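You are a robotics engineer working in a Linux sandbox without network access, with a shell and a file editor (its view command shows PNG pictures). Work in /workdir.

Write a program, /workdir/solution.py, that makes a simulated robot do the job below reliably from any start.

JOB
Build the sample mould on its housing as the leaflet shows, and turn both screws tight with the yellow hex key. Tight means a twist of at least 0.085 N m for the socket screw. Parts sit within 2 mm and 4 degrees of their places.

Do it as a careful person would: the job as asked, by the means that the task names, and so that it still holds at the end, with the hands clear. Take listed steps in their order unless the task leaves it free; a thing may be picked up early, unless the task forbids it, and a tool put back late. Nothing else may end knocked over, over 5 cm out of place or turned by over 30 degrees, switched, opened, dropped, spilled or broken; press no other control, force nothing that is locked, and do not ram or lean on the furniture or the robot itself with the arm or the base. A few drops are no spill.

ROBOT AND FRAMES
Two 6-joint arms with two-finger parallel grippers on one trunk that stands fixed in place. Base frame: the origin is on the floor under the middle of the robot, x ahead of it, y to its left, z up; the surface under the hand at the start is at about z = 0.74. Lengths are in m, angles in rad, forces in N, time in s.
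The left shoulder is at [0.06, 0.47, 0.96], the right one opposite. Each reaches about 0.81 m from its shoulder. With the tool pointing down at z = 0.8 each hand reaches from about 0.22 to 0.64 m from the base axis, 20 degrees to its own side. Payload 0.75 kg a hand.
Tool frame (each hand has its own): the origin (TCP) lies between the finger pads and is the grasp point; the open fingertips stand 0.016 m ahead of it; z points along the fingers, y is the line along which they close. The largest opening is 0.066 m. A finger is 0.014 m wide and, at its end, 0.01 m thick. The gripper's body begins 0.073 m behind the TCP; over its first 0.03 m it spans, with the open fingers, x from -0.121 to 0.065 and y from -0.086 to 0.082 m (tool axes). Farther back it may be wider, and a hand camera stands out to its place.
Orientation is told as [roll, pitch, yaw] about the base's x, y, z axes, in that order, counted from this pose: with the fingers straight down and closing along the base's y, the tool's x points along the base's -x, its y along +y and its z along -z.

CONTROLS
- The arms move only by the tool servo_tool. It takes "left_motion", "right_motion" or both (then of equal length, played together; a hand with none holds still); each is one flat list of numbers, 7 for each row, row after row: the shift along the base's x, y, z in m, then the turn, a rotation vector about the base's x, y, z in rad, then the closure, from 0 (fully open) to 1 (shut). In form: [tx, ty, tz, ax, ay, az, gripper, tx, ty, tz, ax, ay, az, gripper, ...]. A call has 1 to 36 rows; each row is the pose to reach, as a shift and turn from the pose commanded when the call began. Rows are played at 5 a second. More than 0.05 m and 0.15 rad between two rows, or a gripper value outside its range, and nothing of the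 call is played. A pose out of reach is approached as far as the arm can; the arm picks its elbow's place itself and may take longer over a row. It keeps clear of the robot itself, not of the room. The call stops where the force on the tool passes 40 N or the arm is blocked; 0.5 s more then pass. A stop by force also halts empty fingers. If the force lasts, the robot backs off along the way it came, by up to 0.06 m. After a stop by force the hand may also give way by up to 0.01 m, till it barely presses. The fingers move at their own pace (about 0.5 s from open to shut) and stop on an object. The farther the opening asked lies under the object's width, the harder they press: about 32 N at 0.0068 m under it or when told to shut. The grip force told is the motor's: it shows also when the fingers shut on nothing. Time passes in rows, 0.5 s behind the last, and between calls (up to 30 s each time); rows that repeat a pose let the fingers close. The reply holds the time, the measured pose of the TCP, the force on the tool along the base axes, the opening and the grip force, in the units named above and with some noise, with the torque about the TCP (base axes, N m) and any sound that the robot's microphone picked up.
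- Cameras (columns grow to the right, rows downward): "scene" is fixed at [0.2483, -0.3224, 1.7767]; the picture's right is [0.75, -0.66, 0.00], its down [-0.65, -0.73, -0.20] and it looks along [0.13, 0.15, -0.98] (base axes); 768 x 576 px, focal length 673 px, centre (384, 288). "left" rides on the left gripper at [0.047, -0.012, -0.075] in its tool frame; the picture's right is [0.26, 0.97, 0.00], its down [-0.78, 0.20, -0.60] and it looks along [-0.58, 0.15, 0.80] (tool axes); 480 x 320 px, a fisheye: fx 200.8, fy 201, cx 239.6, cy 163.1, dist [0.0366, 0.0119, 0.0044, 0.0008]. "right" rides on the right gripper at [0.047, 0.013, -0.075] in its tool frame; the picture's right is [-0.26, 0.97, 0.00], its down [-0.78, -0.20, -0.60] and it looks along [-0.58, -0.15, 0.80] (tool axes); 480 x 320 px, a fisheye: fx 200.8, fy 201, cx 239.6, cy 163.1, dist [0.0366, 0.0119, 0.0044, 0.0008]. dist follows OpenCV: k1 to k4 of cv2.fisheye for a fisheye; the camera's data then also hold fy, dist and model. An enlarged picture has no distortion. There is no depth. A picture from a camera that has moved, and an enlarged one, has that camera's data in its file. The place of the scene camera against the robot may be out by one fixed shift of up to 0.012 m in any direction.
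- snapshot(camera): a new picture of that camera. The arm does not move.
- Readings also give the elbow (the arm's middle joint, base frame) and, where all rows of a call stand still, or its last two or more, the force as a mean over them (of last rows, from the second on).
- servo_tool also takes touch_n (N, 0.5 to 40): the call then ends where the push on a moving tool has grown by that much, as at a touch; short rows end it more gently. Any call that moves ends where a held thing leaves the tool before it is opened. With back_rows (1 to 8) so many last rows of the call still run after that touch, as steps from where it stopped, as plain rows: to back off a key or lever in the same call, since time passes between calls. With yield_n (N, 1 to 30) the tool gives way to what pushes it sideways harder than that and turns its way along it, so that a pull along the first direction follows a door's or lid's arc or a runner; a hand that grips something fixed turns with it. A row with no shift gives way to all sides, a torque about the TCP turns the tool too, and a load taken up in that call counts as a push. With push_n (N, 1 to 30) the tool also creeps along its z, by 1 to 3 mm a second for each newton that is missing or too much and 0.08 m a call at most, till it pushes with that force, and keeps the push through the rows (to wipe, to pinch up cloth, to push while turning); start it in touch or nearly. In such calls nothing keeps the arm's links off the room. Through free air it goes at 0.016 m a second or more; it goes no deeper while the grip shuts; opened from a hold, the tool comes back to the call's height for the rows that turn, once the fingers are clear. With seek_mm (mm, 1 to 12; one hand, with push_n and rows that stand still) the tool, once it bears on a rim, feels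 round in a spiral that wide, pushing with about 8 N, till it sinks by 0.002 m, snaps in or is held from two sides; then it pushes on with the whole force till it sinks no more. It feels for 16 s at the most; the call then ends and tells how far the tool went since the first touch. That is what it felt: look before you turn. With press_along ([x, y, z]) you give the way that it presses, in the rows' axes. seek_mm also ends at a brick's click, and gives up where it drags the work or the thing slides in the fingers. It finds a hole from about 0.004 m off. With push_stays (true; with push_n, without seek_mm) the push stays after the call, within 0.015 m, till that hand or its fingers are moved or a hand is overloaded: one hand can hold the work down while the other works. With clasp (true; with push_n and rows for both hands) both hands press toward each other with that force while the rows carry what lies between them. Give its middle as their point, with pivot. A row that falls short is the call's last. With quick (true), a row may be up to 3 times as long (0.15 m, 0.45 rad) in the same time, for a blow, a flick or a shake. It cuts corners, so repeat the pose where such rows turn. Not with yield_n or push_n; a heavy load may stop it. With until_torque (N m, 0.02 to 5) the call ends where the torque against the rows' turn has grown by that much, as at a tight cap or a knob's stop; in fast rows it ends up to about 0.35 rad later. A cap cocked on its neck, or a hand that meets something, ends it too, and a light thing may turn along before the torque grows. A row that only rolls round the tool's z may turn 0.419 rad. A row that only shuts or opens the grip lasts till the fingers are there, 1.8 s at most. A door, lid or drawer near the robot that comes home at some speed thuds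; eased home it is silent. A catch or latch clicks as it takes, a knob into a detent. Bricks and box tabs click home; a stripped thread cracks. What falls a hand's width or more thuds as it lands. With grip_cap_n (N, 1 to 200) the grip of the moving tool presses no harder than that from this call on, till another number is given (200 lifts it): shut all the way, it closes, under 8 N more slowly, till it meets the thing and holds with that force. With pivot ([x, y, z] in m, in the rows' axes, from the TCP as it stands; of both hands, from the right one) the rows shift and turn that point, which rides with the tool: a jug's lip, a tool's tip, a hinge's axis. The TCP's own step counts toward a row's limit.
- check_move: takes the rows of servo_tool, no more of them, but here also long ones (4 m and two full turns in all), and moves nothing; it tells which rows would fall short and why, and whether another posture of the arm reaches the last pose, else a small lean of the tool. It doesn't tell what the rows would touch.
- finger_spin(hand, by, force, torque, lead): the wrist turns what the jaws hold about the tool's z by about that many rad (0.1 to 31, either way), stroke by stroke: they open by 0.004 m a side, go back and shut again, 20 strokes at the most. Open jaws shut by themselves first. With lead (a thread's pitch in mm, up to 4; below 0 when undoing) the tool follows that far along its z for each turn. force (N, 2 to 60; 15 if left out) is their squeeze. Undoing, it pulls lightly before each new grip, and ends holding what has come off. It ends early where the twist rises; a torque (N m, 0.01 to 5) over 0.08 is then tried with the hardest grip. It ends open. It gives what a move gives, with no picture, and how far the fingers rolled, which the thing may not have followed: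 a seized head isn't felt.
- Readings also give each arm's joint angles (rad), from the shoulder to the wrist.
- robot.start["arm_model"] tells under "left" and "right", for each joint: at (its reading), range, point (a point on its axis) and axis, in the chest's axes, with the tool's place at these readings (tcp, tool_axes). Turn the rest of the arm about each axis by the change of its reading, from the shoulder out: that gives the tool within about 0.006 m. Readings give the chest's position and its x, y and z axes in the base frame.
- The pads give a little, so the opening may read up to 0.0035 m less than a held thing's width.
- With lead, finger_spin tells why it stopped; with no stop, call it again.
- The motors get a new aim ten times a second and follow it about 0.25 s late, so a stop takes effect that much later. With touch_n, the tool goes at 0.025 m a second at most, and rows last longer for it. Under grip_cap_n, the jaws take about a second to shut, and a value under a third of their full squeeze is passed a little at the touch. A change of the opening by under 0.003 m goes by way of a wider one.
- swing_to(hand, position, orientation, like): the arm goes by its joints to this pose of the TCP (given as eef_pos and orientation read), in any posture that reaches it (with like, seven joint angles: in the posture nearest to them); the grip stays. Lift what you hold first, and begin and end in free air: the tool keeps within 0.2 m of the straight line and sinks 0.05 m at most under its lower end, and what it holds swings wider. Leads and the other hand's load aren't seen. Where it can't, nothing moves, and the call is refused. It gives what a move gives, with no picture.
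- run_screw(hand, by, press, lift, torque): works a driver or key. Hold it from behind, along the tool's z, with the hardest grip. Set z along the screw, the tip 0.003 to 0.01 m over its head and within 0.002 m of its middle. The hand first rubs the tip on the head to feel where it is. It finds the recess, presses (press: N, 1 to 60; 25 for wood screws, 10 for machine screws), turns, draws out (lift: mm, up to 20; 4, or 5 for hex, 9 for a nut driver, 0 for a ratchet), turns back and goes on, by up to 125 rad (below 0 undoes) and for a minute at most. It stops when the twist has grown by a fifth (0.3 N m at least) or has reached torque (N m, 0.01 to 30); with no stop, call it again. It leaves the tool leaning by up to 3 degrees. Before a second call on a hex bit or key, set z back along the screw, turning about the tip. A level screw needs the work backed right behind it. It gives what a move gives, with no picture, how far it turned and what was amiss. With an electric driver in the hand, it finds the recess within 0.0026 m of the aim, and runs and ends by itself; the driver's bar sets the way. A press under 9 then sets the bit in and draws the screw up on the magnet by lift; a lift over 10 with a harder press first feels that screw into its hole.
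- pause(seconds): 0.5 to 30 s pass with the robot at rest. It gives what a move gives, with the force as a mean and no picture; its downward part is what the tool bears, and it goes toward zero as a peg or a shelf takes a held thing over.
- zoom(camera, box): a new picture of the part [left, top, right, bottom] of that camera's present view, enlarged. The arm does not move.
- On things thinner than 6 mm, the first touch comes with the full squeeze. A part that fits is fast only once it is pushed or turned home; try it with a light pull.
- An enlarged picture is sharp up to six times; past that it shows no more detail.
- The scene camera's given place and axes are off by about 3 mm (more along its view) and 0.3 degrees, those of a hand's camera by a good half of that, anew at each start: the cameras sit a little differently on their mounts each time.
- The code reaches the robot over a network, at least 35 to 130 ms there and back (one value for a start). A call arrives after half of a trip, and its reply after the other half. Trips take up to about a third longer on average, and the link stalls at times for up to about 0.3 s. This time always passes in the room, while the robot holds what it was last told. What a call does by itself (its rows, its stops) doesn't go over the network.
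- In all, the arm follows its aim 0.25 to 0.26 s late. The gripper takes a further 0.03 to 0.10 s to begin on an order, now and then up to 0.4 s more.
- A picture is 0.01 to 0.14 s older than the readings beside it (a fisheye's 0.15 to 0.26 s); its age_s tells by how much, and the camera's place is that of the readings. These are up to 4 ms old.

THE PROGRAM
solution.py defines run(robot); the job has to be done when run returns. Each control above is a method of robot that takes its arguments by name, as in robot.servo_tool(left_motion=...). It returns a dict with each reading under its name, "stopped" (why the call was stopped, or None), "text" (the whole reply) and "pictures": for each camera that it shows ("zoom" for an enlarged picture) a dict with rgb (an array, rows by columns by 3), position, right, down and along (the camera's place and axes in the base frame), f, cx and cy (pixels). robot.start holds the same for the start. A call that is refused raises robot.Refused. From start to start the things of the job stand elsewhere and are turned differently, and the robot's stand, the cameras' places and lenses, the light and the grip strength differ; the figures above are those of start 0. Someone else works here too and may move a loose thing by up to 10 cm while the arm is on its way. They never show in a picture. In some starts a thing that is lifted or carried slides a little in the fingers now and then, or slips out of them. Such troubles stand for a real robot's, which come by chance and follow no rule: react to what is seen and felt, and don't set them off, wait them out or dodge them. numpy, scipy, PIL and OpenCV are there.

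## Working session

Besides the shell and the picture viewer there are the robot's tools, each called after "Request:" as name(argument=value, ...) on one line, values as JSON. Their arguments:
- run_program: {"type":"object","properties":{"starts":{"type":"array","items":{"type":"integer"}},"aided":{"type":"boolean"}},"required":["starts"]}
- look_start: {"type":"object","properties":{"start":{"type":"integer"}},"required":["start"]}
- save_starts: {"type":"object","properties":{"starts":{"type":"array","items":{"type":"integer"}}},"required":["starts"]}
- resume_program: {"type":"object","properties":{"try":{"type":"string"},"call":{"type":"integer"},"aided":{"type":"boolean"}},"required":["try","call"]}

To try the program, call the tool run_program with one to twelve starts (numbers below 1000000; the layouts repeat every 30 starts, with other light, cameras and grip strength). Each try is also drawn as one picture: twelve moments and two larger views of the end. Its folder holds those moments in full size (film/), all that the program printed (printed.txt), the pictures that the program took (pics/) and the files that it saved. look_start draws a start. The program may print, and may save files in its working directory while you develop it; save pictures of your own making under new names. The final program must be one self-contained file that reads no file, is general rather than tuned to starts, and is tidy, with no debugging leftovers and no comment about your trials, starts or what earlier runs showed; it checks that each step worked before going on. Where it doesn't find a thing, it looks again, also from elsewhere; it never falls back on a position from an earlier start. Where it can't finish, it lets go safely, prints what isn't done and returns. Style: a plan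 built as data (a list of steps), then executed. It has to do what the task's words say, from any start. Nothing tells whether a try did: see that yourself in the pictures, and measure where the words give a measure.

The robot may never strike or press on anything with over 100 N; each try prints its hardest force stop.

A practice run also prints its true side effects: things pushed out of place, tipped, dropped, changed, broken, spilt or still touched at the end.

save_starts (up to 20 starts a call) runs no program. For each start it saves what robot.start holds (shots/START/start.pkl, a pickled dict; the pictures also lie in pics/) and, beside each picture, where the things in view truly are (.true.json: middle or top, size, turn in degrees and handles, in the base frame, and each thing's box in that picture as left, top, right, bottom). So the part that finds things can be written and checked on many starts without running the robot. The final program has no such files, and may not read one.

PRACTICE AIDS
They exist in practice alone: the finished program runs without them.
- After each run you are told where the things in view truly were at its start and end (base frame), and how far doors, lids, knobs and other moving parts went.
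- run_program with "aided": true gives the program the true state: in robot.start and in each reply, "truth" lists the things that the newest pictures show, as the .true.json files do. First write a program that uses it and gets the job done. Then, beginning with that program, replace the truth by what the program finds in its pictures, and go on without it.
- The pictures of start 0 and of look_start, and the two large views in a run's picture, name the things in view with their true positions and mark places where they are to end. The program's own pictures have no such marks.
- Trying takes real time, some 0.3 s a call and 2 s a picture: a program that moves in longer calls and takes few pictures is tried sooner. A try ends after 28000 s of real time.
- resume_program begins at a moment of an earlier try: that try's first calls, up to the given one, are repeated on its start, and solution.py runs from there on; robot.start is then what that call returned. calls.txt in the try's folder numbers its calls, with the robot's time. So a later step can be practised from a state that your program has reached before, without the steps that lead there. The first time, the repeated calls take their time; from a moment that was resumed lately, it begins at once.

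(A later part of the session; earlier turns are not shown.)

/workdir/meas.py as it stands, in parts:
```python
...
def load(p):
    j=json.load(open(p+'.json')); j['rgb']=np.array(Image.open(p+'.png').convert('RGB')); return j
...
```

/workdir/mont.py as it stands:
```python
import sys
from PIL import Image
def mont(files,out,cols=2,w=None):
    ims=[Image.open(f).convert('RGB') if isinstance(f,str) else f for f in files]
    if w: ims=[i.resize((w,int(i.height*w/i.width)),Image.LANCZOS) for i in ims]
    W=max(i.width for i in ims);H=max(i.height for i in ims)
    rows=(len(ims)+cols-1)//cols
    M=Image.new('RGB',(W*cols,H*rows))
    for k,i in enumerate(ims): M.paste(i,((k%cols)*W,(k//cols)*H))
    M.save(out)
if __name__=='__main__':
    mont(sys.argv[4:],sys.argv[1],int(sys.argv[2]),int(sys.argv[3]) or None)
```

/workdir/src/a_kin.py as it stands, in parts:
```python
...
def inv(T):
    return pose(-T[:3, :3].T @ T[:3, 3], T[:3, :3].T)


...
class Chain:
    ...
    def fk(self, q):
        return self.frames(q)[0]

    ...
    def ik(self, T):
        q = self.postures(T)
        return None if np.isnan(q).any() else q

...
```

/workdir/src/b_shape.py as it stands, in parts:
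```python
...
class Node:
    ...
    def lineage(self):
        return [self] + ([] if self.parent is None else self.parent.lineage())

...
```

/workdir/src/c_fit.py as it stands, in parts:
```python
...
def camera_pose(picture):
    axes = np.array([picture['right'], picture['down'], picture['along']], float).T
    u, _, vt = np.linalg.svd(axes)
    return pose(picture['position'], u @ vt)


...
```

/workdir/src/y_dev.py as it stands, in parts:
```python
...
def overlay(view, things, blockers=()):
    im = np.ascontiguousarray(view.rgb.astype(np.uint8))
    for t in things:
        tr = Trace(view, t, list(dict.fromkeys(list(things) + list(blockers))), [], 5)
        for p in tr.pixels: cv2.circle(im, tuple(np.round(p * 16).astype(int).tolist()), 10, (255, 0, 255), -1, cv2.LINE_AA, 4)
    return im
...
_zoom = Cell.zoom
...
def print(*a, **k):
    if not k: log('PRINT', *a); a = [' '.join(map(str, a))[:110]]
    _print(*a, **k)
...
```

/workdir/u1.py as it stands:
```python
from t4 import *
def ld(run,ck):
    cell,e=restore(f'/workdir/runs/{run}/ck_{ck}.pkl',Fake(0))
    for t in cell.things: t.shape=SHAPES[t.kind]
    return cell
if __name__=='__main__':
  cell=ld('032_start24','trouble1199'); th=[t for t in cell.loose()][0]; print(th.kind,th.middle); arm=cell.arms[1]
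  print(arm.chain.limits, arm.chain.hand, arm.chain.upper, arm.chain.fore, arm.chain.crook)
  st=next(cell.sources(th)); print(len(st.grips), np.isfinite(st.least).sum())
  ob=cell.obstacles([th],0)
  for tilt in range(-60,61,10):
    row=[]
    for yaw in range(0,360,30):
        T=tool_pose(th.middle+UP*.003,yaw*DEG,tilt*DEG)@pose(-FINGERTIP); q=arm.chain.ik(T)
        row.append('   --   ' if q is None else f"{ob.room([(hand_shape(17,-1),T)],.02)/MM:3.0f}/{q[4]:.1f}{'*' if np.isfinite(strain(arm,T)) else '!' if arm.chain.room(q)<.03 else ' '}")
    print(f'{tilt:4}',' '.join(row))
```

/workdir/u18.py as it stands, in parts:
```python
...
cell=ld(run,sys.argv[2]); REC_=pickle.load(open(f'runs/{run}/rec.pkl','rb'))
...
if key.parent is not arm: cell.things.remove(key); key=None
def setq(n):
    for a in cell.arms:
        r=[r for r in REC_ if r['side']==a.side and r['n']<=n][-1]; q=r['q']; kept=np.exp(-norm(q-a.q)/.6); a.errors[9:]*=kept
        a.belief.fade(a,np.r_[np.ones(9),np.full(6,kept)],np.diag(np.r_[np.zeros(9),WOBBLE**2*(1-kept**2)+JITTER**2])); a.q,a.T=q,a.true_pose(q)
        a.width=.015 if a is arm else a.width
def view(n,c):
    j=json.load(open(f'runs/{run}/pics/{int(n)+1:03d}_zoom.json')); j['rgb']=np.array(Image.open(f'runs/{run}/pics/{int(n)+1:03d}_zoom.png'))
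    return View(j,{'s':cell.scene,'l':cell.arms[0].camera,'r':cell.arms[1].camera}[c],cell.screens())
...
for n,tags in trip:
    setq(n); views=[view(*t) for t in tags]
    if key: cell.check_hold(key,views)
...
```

```bash
cd /workdir && export OMP_NUM_THREADS=1 && python3 - <<'EOF'
s=open('u18.py').read()
s=s.replace("def view(n,c):","_c=[int(l.split()[0]) for l in open(f'runs/{run}/calls.txt') if 'zoom' in l or 'snapshot' in l]; _p=sorted(int(f.split('_')[0]) for f in os.listdir(f'runs/{run}/pics') if f.endswith('png') and f[:4]!='000_'); PIC=dict(zip(_c,_p))\ndef view(n,c):").replace('{int(n)+1:03d}','{PIC[int(n)]:03d}')
open('u18.py','w').write(s)
EOF
(python3 u18.py 033_start25 trouble1626 1044 1350 0 > /tmp/o1.txt 2>&1 &  python3 u18.py 033_start50 16 1000 1110 0 > /tmp/o2.txt 2>&1; python3 u18.py 033_start50 16 1111 1230 1 >> /tmp/o2.txt 2>&1; wait); cat /tmp/o1.txt /tmp/o2.txt | cut -c1-150
```

```text
1044 model 0.00 best 5.75 20 next 1.00 -8 | r:-1.00/-11 s:5.75/12 l:5.75/22
1050 model 5.47 best 5.50 35 next 6.75 1 | r:-1.00/-1 s:5.75/15 l:5.50/29
1064 model 4.46 best 4.75 34 next 3.75 22 | r:7.00/-3 s:4.25/26 l:5.00/19
1082 model 3.37 best 4.00 34 next 3.00 21 | r:-0.75/-7 s:3.50/26 l:4.00/22
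1104 model 2.42 best 3.25 39 next 2.25 29 | r:-1.00/0 s:2.75/23 l:3.50/21
1131 model 1.12 best 2.50 40 next 1.50 14 | r:-1.00/0 s:2.50/17 l:2.50/22
1156 model 0.53 best 1.75 44 next 0.75 18 | r:-1.00/0 s:2.00/16 l:1.75/28
1162 model 0.38 best 1.75 42 next 0.75 14 | r:-1.00/0 s:1.75/15 l:1.75/27
1187 model -0.33 best 1.00 43 next -0.25 22 | r:-1.00/0 s:1.00/15 l:1.00/28
1193 model -0.52 best 1.00 43 next -0.25 18 | r:-1.00/0 s:0.75/15 l:1.00/28
1218 model -0.96 best 0.25 42 next -0.75 19 | r:-1.00/0 s:0.25/18 l:0.25/24
1224 model -0.95 best 0.25 41 next -1.00 20 | r:-1.00/0 s:0.50/17 l:0.25/24
1249 model -0.93 best 0.25 44 next -1.00 22 | r:-1.00/0 s:0.25/19 l:0.25/24
1255 model -0.91 best 0.25 47 next -0.75 22 | r:-1.00/0 s:0.25/22 l:0.25/25
1280 model -0.83 best 0.25 45 next -1.00 23 | r:-1.00/0 s:0.50/20 l:0.25/25
1286 model -0.94 best 0.25 42 next -0.75 14 | r:-1.00/0 s:0.25/16 l:0.25/27
1311 model -0.82 best 0.25 47 next -1.00 21 | r:-1.00/0 s:0.50/24 l:0.25/25
1317 model -0.69 best 0.25 43 next -1.00 17 | r:-1.00/0 s:0.25/18 l:0.25/25
1342 model -0.86 best 0.25 45 next -1.00 26 | r:-1.00/0 s:0.25/21 l:0.25/25
1348 model -0.98 best 0.25 47 next -0.75 24 | r:-1.00/0 s:0.25/23 l:0.25/25
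1008 model 0.00 best -1.00 -12 next 0.00 -23 | r:7.00/12 l:-1.00/-20
1013 model 5.67 best -1.00 -14 next 1.25 -24 | r:5.50/5 l:-1.00/-17
1025 model 4.78 best -1.00 -16 next 4.75 -32 | r:-0.75/7 l:-1.00/-23
1041 model 3.91 best 4.75 -23 next 3.00 -27 | r:3.50/5 l:4.75/-27
1055 model 3.02 best 4.50 -27 next 3.00 -28 | r:-1.00/3 l:3.00/-30
1069 nofit
1082 model 1.26 best 1.50 -23 next 3.25 -24 | r:2.00/5 l:3.25/-26
1095 model 0.51 best 1.00 -27 next 2.50 -35 | r:2.00/0 l:1.00/-27
1100 model 0.52 best 0.50 -19 next 2.00 -23 | r:1.75/8 l:0.50/-27
1111 nofit
1116 nofit
1121 nofit
1134 nofit
1148 nofit
1163 nofit
1176 nofit
1189 nofit
1203 nofit
1214 nofit
1219 nofit
1229 nofit
```

```bash
cd /workdir && export OMP_NUM_THREADS=1 && cat >> u18.py <<'EOF'
    if os.environ.get('SHOW') and len(out)<6: out+=[cv2.resize(overlay(v,[t for t in cell.things if t is key or cell.housing in t.lineage()]),(560,560)) for v in views]
if out: Image.fromarray(np.hstack(out[:4])).save('v/a.png')
print(len(_c),len(_p))
EOF
SHOW=1 python3 u18.py 033_start50 16 1050 1090 0; python3 mont.py v/b.png 4 560 v/a.png; ls runs/033_start50/ov | awk -F_ '$1>=1050 && $1<=1090' | tr '\n' ' '; cd runs/033_start50/ov;  python3 ../../../mont.py ../../../v/b.png 4 560 1054_r.jpg 1055_l.jpg 1081_r.jpg 1082_l.jpg; cd /workdir; python3 -c "
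from PIL import Image; import numpy as np
a,b=[np.array(Image.open(f'v/{n}.png').convert('RGB')) for n in 'ab']; w=min(a.shape[1],b.shape[1]); Image.fromarray(np.vstack([a[:,:w],b[:,:w]])).save('v/a.png')"
```

```text
1055 model 3.02 best 4.50 -24 next 3.00 -26 | r:-1.00/4 l:4.50/-27
1069 model 2.19 best 2.25 -21 next 3.50 -26 | r:2.25/8 l:2.25/-29
1082 model 1.26 best 1.50 -23 next 3.25 -23 | r:1.25/6 l:3.25/-25
209 209
1054_r.jpg 1055_l.jpg 1068_r.jpg 1069_l.jpg 1081_r.jpg 1082_l.jpg 
```

View /workdir/v/a.png

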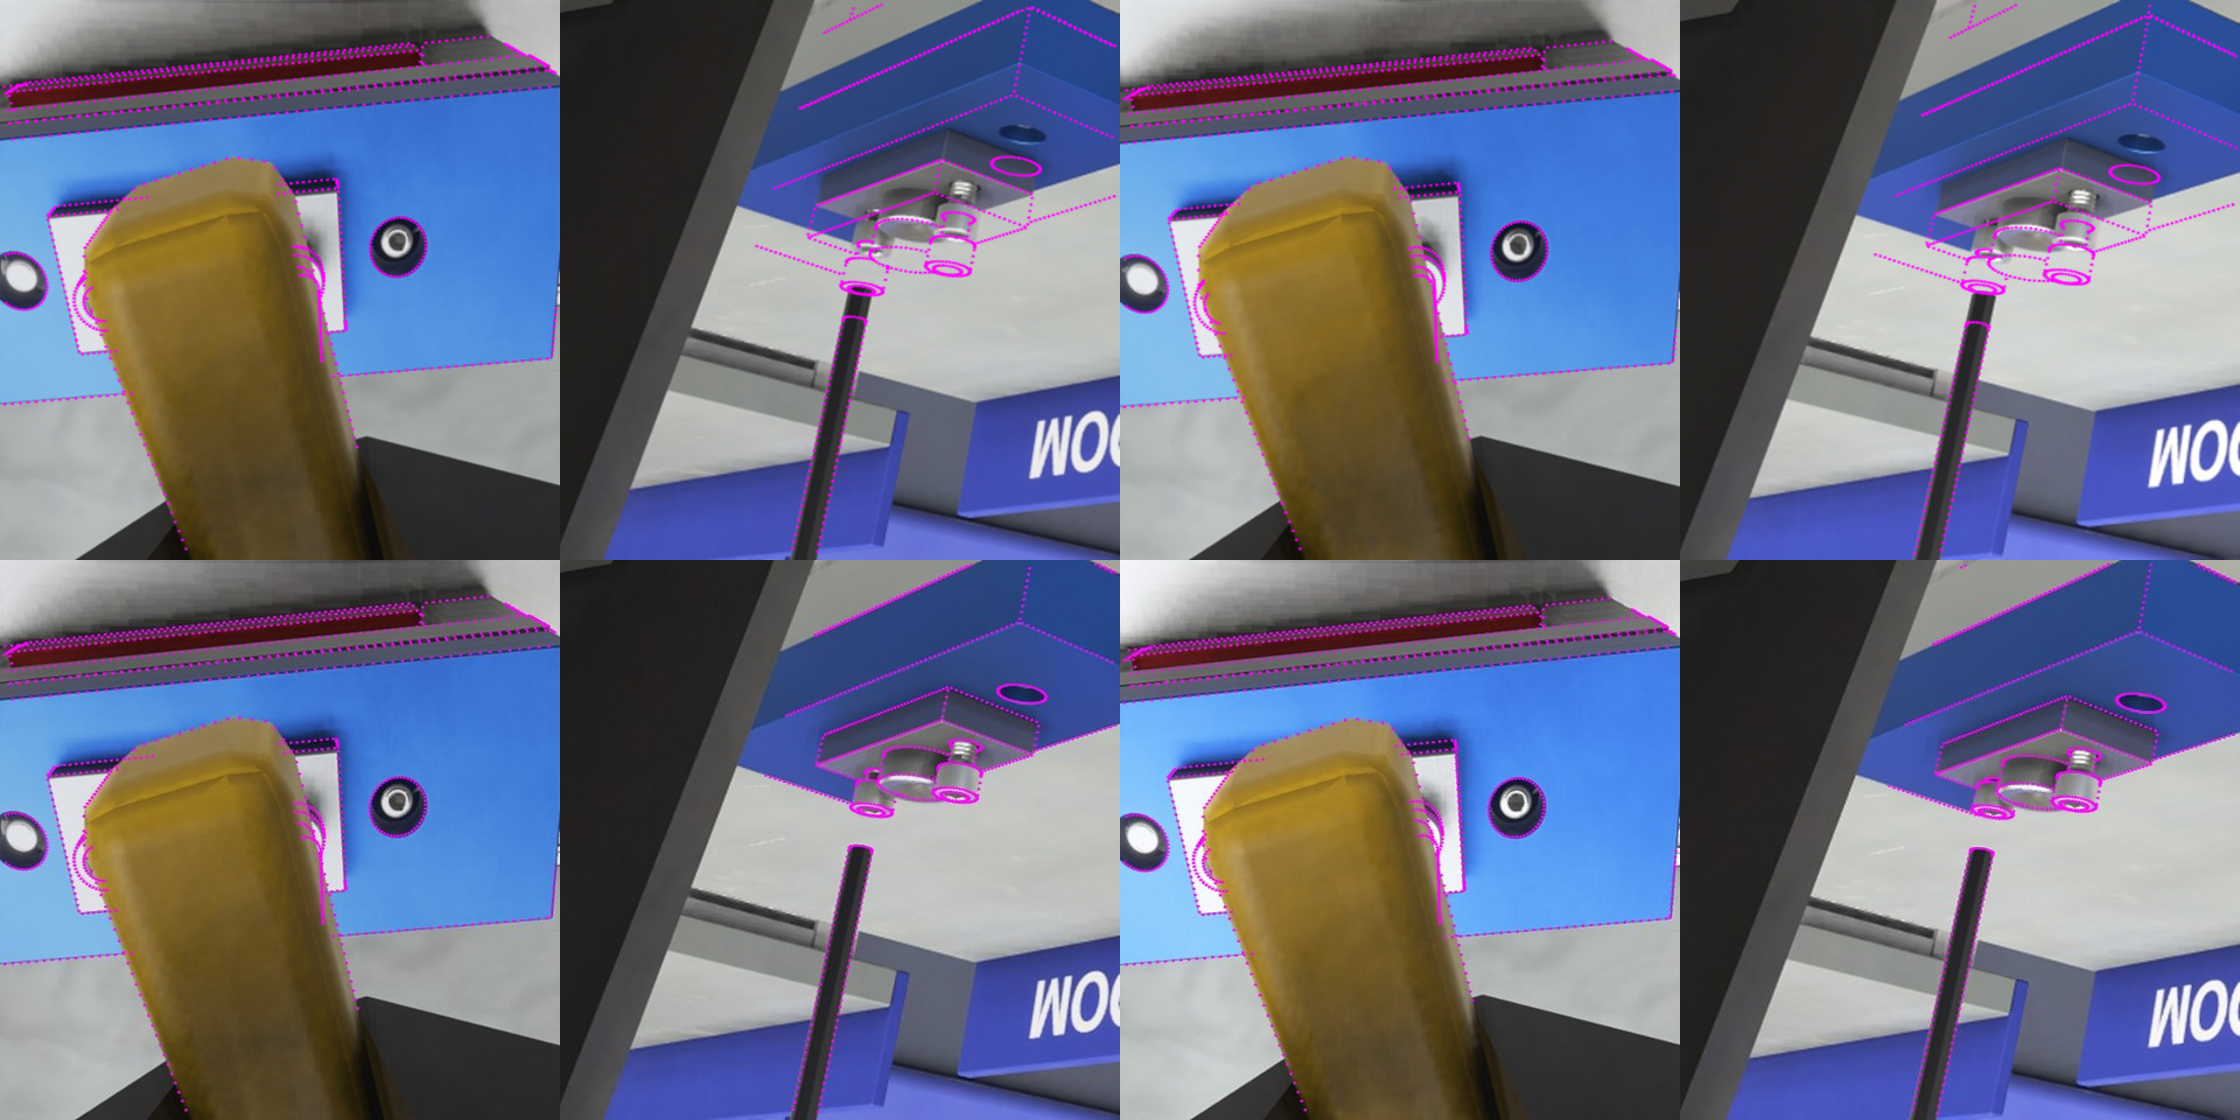

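```bash
cd /workdir && export OMP_NUM_THREADS=1 && python3 - <<'EOF'
s=open('u18.py').read()
s=s.replace("def setq(n):","CAM0={a.side:inv(a.chain.fk([r for r in REC_ if r['side']==a.side][0]['q0']))@camera_pose(json.load(open(f'runs/{run}/pics/000_{a.side}.json'))) for a in cell.arms}\ndef setq(n,tags):")
s=s.replace("q=r['q']; kept","q=r['q']\n        for m,c in tags:\n            if c==a.side[0]: q=a.chain.ik(camera_pose(json.load(open(f'runs/{run}/pics/{PIC[int(m)]:03d}_zoom.json')))@inv(CAM0[a.side]))\n        kept").replace("setq(n); views","setq(n,tags); views")
open('u18.py','w').write(s)
EOF
( (python3 u18.py 033_start50 16 1000 1110 0; python3 u18.py 033_start50 16 1111 1230 1;  python3 u18.py 033_start28 16 1253 1370 1) > /tmp/o2.txt 2>&1 & (python3 u18.py 033_start45 16 1228 1580 1; python3 u18.py 033_start29 16 1100 1219 0) > /tmp/o1.txt 2>&1; wait); cat /tmp/o2.txt /tmp/o1.txt | cut -c1-110
```

```text
1008 model 0.00 best 5.75 34 next 4.75 7 | r:6.75/11 l:5.75/27
1013 model 5.67 best 5.75 34 next 3.75 5 | r:-1.00/3 l:5.75/34
1025 model 4.78 best 4.75 26 next 3.75 5 | r:-1.00/7 l:4.75/27
1041 model 3.91 best 4.00 31 next 3.00 10 | r:-0.50/3 l:4.00/28
1055 model 3.02 best 3.00 21 next 1.25 6 | r:-1.00/2 l:3.00/21
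1069 model 2.19 best 2.25 28 next 1.25 14 | r:3.50/3 l:2.25/26
1082 model 1.26 best 1.50 26 next 0.50 12 | r:-1.00/3 l:1.50/24
1095 model 0.51 best 0.75 16 next -0.25 7 | r:2.25/0 l:0.50/19
1100 model 0.52 best 0.50 26 next 1.50 11 | r:2.00/8 l:0.50/21
209 209
1111 model 0.32 best 5.75 56 next 4.75 30 | r:4.75/25 l:5.75/35
1116 model 0.00 best 5.75 42 next 6.75 10 | r:7.00/11 l:5.75/34
1121 model 5.92 best 6.00 44 next 4.75 5 | r:6.00/7 l:6.00/37
1134 model 5.10 best 5.00 30 next 4.00 4 | r:5.50/6 l:5.00/25
1148 model 4.33 best 4.25 35 next 3.25 3 | r:4.50/7 l:4.25/28
1163 model 3.52 best 3.50 39 next 2.50 8 | r:3.50/9 l:3.50/30
1176 model 2.60 best 2.50 39 next 1.50 8 | r:2.50/7 l:2.50/32
1189 model 1.84 best 1.75 38 next 0.75 13 | r:1.25/6 l:1.75/32
1203 model 1.02 best 1.00 26 next 0.00 8 | r:0.50/7 l:1.00/20
1214 model 0.41 best 0.25 20 next -0.75 4 | r:0.50/1 l:0.25/20
1219 model 0.44 best 0.25 21 next -0.75 7 | r:0.00/8 l:0.25/14
1229 model 0.31 best 0.25 36 next -0.75 18 | r:0.00/15 l:0.25/22
209 209
1253 model 0.28 best 5.50 26 next 4.50 -8 | r:-1.00/0 s:-1.00/0 l:5.50/26
1258 model 0.00 best 5.50 52 next 6.50 18 | r:6.75/11 s:7.00/13 l:5.50/34
1265 model 5.69 best 5.50 49 next 6.50 24 | r:7.00/12 s:6.50/16 l:5.50/31
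1283 model 4.78 best 4.50 52 next 3.50 18 | r:4.75/9 s:3.75/19 l:4.50/28
1298 model 3.96 best 3.75 59 next 2.75 23 | r:3.00/7 s:3.25/24 l:3.75/29
1312 model 3.19 best 3.00 50 next 2.00 16 | r:4.25/9 s:3.00/14 l:3.00/28
1327 model 2.36 best 2.25 47 next 1.00 25 | r:1.50/5 s:2.00/17 l:2.25/29
1342 model 1.56 best 1.25 49 next 0.25 20 | r:0.75/7 s:1.00/18 l:1.25/26
1358 model 0.70 best 0.50 47 next -0.50 19 | r:0.00/12 s:0.00/16 l:0.50/23
1370 model 0.09 best 0.00 28 next -1.00 5 | r:0.50/6 s:0.00/10 l:-0.25/19
283 283
1228 model 0.10 best 5.75 71 next 4.75 29 | r:4.75/22 s:5.50/14 l:5.75/39
1233 model 0.00 best 5.75 59 next 6.75 25 | r:5.50/17 s:6.50/11 l:5.75/35
1239 model 5.59 best 5.75 47 next 6.75 5 | r:7.00/6 s:6.50/11 l:5.75/35
1251 model 5.46 best 5.50 53 next 6.50 23 | r:6.00/11 s:6.25/12 l:5.50/35
1264 model 5.24 best 5.25 48 next 6.25 22 | r:6.00/14 s:6.00/12 l:5.25/30
1276 model 5.05 best 5.25 54 next 6.25 14 | r:6.75/15 s:5.50/8 l:5.25/33
1288 model 4.89 best 5.00 56 next 6.00 14 | r:5.50/16 s:5.25/8 l:5.00/33
1300 model 4.54 best 4.75 38 next 5.75 10 | r:6.00/11 s:-0.75/4 l:4.75/29
1312 model 4.22 best 4.50 35 next 5.50 8 | r:6.00/9 s:-0.50/4 l:4.50/29
1325 model 4.04 best 4.25 49 next 5.25 19 | r:5.50/14 s:4.75/11 l:4.25/35
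1337 model 3.80 best 4.00 52 next 5.00 11 | r:5.00/15 s:4.25/6 l:4.00/34
1349 model 3.59 best 3.75 35 next 4.75 2 | r:5.25/12 s:-1.00/4 l:3.75/30
1361 model 3.36 best 3.50 51 next 4.50 14 | r:4.75/11 s:4.25/10 l:3.50/34
1372 model 3.22 best 3.25 55 next 4.25 21 | r:4.00/11 s:3.50/12 l:3.25/35
1384 model 3.02 best 3.25 50 next 4.25 15 | r:5.25/9 s:3.00/13 l:3.25/35
1396 model 2.91 best 3.00 62 next 4.00 23 | r:3.50/16 s:3.00/11 l:3.00/38
1411 model 2.62 best 2.75 56 next 3.75 21 | r:4.00/14 s:3.00/11 l:2.75/35
1423 model 2.52 best 2.50 62 next 3.50 23 | r:2.75/14 s:3.00/13 l:2.50/36
1437 model 2.24 best 2.25 49 next 3.50 15 | r:3.50/10 s:2.50/11 l:2.25/36
1449 model 2.09 best 2.00 55 next 3.25 17 | r:3.25/15 s:2.25/13 l:2.00/31
1461 model 1.82 best 1.75 37 next 2.75 14 | r:4.75/4 s:3.00/22 l:1.75/27
1472 model 1.62 best 1.75 38 next 3.75 13 | r:2.75/3 s:2.75/21 l:1.50/28
1484 model 1.41 best 1.50 43 next 2.50 16 | r:2.00/7 s:2.75/18 l:1.50/25
1496 model 1.19 best 1.25 45 next 2.25 21 | r:3.25/10 s:2.00/17 l:1.25/29
1509 model 1.07 best 1.00 54 next 2.00 23 | r:1.25/12 s:1.50/16 l:1.00/29
1521 model 0.83 best 0.75 51 next 1.75 26 | r:1.50/12 s:1.50/16 l:0.75/28
1530 model 0.52 best 0.50 31 next 1.50 14 | r:1.00/-5 s:1.25/18 l:0.50/24
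1535 model 0.53 best 0.50 41 next 1.50 26 | r:2.25/10 s:1.25/17 l:0.50/23
1545 model 0.25 best 0.25 22 next 1.25 10 | r:1.50/-7 s:1.00/19 l:0.25/18
1550 model 0.25 best 0.25 35 next 1.25 19 | r:2.00/10 s:1.25/13 l:0.25/17
1562 model -0.01 best 0.25 23 next 1.25 9 | r:1.25/-5 s:0.25/15 l:0.00/17
1567 model 0.12 best 0.25 36 next 1.25 23 | r:1.25/14 s:0.25/12 l:0.00/17
1580 model -0.01 best 0.00 31 next 1.00 21 | r:1.25/2 s:0.50/20 l:0.00/15
333 333
1107 model 0.00 best 5.75 77 next 4.50 25 | r:4.50/18 s:5.75/50 l:5.75/13
1114 model 5.67 best 5.75 75 next 4.75 19 | r:4.25/13 s:5.75/49 l:5.75/17
1129 model 4.92 best 5.00 52 next 4.00 10 | r:4.25/9 s:5.00/30 l:5.00/14
1143 model 4.08 best 4.25 33 next 3.25 8 | r:2.50/4 s:4.25/30 l:3.00/5
1158 model 3.11 best 3.25 51 next 2.00 6 | r:2.75/7 s:3.00/35 l:3.50/13
1173 model 2.36 best 2.50 54 next 1.25 14 | r:1.75/10 s:2.50/35 l:2.50/13
1191 model 1.54 best 1.50 61 next 0.50 16 | r:0.25/4 s:1.50/44 l:1.75/21
1206 model 0.79 best 0.75 74 next -0.25 27 | r:0.00/14 s:0.75/40 l:1.00/28
1219 model 0.11 best 0.00 63 next -1.00 15 | r:0.00/5 s:0.00/40 l:0.25/31
323 323
```

```bash
cd /workdir; wc -l src/*.py; cat src/m_screws.py
```

```text
   155 src/a_kin.py
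   192 src/b_shape.py
   260 src/c_fit.py
   135 src/d_models.py
    41 src/d_things.py
    51 src/e_belief.py
   255 src/e_search.py
   231 src/f_arm.py
   285 src/g_cell.py
   153 src/g_survey.py
   214 src/h_grips.py
   352 src/j_handle.py
   254 src/k_build.py
   252 src/m_screws.py
    53 src/w_plan.py
   153 src/y_dev.py
  3036 total


# ---------------------------------------------------------------- turning the screws

HEADINGS = np.arange(72) * 5 * DEG
KEY_SEAT = Seat('key', 0, 4, (45,), 0.3)
PITCH = 1 * MM
SEATED_FOOT = 5.2 * MM
PRESS = 5.0
STOP_TWIST = 0.3
TIGHT_TWIST = 0.2


def widest_sweep(cell, arm, grip, screw):
    """The first and last heading of the longest clockwise stroke that the arm can give the key on this screw."""
    head = carry(screw.T, UP * 0.02)
    tools = np.array([[cell.housing.world @ flat(head + UP * lift, -angle) @ grip for angle in HEADINGS]
                      for lift in (-0.008, 0.008)])
    obstacles, q = cell.obstacles(), arm.chain.postures(tools[0])
    hand, best = hand_shape(16, arm.sign), (0, 0, 0)
    costs = strain(arm, tools).max(0)
    for k in np.flatnonzero(costs < 9):
        if obstacles.room([(hand, tools[0, k])], 0.015) < 0.015:
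            costs[k] = np.inf
    for limit in (4.5, 9):
        linked = (np.maximum(costs, np.roll(costs, -1)) < limit) & (np.abs(np.roll(q, -1, 0) - q).max(1) < 0.45)
        for first in range(len(linked)):
            count = np.argmin(np.roll(linked, -first))
            best = max(best, (count, -HEADINGS[first], -HEADINGS[first] - count * HEADINGS[1]))
        if best[0] >= 16:
            break
    return best[1:]


class Driving:
    """Turns one screw down with the held key, stroke by stroke. Places are in mm, in the housing's axes."""

    def __init__(self, cell, arm, screw):
        self.cell, self.arm, self.key, self.screw = cell, arm, arm.held, screw
        self.first, self.last = widest_sweep(cell, arm, inv(self.key.T), screw)
        self.angle, self.held_at, self.idle = self.first, self.key.T, [0.2]

    @property
    def head(self):
        return carry(self.screw.T, UP * 0.02) / MM

    @property
    def tip(self):
        """Where the key's tip is, from the middle of the head's top."""
        return (inv(self.cell.housing.world) @ self.key.world)[:3, 3] / MM - self.head

    @property
    def turns_left(self):
        return (self.screw.T[2, 3] - self.cell.all_of('bush')[0].T[2, 3] - SEATED_FOOT) / PITCH

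    def aim(self, height, angle=None):
        place = flat((self.head + UP * height) * MM, self.angle if angle is None else angle)
        return self.cell.housing.world @ place @ inv(self.key.T)

    def postures(self, heights, angles):
        path = [self.arm.joints_for(self.aim(height, angle)) for height, angle in np.broadcast(heights, angles)]
        if any(q is None for q in path):
            raise Trouble('the screw is out of reach')
        return path

    def sweep(self, angle, height, stride, **stops):
        angles = np.linspace(self.angle, angle, int(abs(angle - self.angle) / stride) + 2)
        try:
            self.arm.follow(self.postures(height, angles[1:]), **stops)
        finally:
            roll = np.array(self.postures(height, angles))
            near = angles[np.abs(roll - self.arm.q).sum(1).argmin()]
            self.angle = near + wrap(yaw_of(inv(self.cell.housing.world) @ self.key.world) - near)

    def measure(self):
        cell = self.cell
        cell.belief.loosen(self.screw, spread_of((0.15, 0.15, 0.3), (0.3, 0.3, 0)))
        points = carry(cell.housing.world, (self.head + box_corners((-30, 30), (-25, 25), (-25, 35))) * MM)
        cell.watch(self.arm, [t for t in cell.things if t is self.key or cell.housing in t.lineage()], points,
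                   [self.key] + cell.all_of('cavity plate'))
        if norm(gap(self.held_at, self.key.T)[3:]) > 0.2 or norm(
                carry(self.key.T, UP * 0.096) - carry(self.held_at, UP * 0.096)) > 0.008:
            raise Trouble('the key has slid in the fingers')

    def sink(self):
        """Set the tip on the middle of the head; did it get there?"""
        for count in range(16):
            height, astray = self.tip[2], norm(self.tip[:2]) - 0.3 - 0.04 * count
            if height < 0.8 and astray < 0.5 or height < -1:
                break
            if height > 6:
                self.arm.step_to(self.postures(3, self.angle)[0], free=False)
            else:
                step = min(2.5 + 0.2 * count, height + 1 - 1.5 * astray)
                self.arm.creep(self.aim(height - step), self.key.T[:3, 3])
        return norm(self.tip[:2]) < 2 and self.tip[2] < 2.5

    def turn(self, angle, stride, **stops):
        """Press and turn towards this heading; did something stop it?"""
        before, self.arm.press = self.angle, PRESS
        try:
            self.sweep(angle, max(self.tip[2] - 1, -4), stride, **stops)
            return False
        except Stopped:
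            return True
        finally:
            self.arm.press = 0.0
            turns = np.clip(self.turns_left, 0, (before - self.angle) / (2 * np.pi))
            self.screw.T = shifted(self.screw.T, -UP * PITCH * turns)

    def stroke(self):
        """Turn the key as far as it goes; return the twist with which the screw then holds against it."""
        if not self.turn(self.last, 0.11, until_torque=STOP_TWIST):
            self.state('turned')
            self.idle.append(self.arm.wrench[5])
            return 0.0
        self.state('stopped')
        if self.tip[2] > -1.5 or self.turns_left > 1.5:
            return 0.0
        with suppress(Trouble):
            self.turn(self.angle - 0.14, 0.03)
        self.state('pushed', np.median(self.idle))
        return (self.arm.wrench[5] - np.median(self.idle)) * (self.tip[2] < -1.5)

    def lift(self):
        """Turn back into the play of the hex, where the key does not jam, and draw it out."""
        low = self.tip[2]
        for count, back in enumerate((4, 3, -3, 5, -4, 5)):
            self.arm.rest()
            self.angle, high = self.angle + back * DEG, 7 + count
            self.arm.follow(self.postures([low, low, (low + high) / 2, high, high], self.angle))
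            self.state('lifted')
            if self.tip[2] > 4:
                return
        raise Trouble('the key does not come out of the screw')

    def come_free(self):
        """Draw the key out of a screw that is about down, and see that the mould has not come along."""
        for _ in range(2):
            self.lift()
            with suppress(Trouble):
                return self.measure()
            self.arm.follow(self.postures([3, 0, -3, -3], self.angle))
        self.lift()
        self.measure()

    def approach(self):
        cell, arm = self.cell, self.arm
        cell.travel(arm, self.aim(15))
        marks = carry(cell.housing.world, (self.head + box_corners((-6, 6), (-6, 6), (1,))) * MM)
        cell.post_helper(arm, marks, [self.aim(0, angle) for angle in np.linspace(self.first, self.last, 8)])
        self.measure()
        arm.glide(self.aim(6), 0.006)

    def run(self):
        """Tight is a screw whose head is seen to be down, and that holds against the key that sits in it."""
        self.approach()
        misses = holds = 0
        for _ in range(int(12 * 2 * np.pi / (self.first - self.last)) + 8):
            self.measure()
            self.state('measured')
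            misses = 0 if self.sink() else misses + 1
            if misses > 3:
                break
            twist = 0.0 if misses else self.stroke()
            if self.turns_left < 0.6 or twist:
                self.come_free()
                self.state('free', twist)
                holds += twist > TIGHT_TWIST
                if holds > (self.turns_left > 0.6):
                    return
            else:
                self.lift()
            self.sweep(self.first, 9, 0.13)
        self.lift()
        raise Trouble('the screw does not get tight')


class Fitter(Builder):
    """Works with the key."""

    def __init__(self, robot):
        super().__init__(robot)
        self.key_yaws = []

    def screws(self):
        return sorted((screw for screw in self.all_of('screw') if screw.parent is self.housing), key=lambda s: s.T[0, 3])

    def the_key(self):
        if not self.all_of('key'):
            self.find('key')
        if not self.all_of('key'):
            raise Trouble('the key is not to be seen')
        return self.all_of('key')[0]

    def stand_key_up(self):
        """Pick a fallen key up by its shaft and set it into its stand."""
        if self.the_key().parent is None:
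            hop = self.fetch(KEY_SEAT)
            self.set_in(hop, KEY_SEAT, goal_of(hop, KEY_SEAT))
            self.inspect(hop.arm, self.the_key())

    def take_key(self):
        """Take the key from its stand with the grip that gives the longest strokes."""
        self.stand_key_up()
        key = self.the_key()
        source = Station(self.arms, 'key', key.world, self.obstacles([key], 0), 0.056, (16, 8), grips=HANDLE_GRIPS)
        options = []
        for choice in range(len(source.least)):
            arm, grip = self.arms[choice // len(source.grips)], source.grips[choice % len(source.grips)]
            stop = source.stop_for(choice)
            if stop:
                span = min(np.ptp(widest_sweep(self, arm, grip.T, screw)) for screw in self.screws())
                options.append((span - 0.03 * source.least[choice], span, choice, source.hop(choice, stop, stop, 0)))
        if not options or max(options)[1] < 62 * DEG:
            raise Trouble('no grip on the key reaches the screws')
        self.key_yaws.append(yaw_of(key.T))
        self.pick(key, max(options)[-1])

    def tighten(self, number):
        if self.the_key().parent not in self.arms:
            self.take_key()
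        Driving(self, self.the_key().parent, self.screws()[number]).run()

    def return_key(self):
        """Set the key into its stand, turned as it was found there."""
        self.stand_key_up()
        key = self.the_key()
        if key.parent in self.arms:
            hop, first, last = key.parent.hop, self.key_yaws[0], self.key_yaws[-1]
            homes = place_of(KEY_SEAT) @ np.array([flat((0, 0, 0), yaw) for yaw in (first, first + np.pi, last)])
            costs = strain(hop.arm, self.base_of(KEY_SEAT).world @ homes @ inv(key.T)) + [0, 50, 100]
            self.set_in(hop, KEY_SEAT, homes[costs.argmin()])
            self.inspect(hop.arm, key)

    def put_back(self, arm, look):
        if arm.hop.take.station.grips is not HANDLE_GRIPS:
            return super().put_back(arm, look)
        self.withdraw(arm)
        self.return_key()

    def clear_hands(self):
        for arm in sorted(self.arms, key=lambda arm: arm.held is None):
            self.free_hand(arm)

    def recover(self):
        """After trouble: shun the last pose a little, free the hands and find the things anew."""
        if self.errand:
            self.errand[0].mishaps.append(self.errand[1])
        self.clear_hands()
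        self.look_into_seat()
        self.survey()
```

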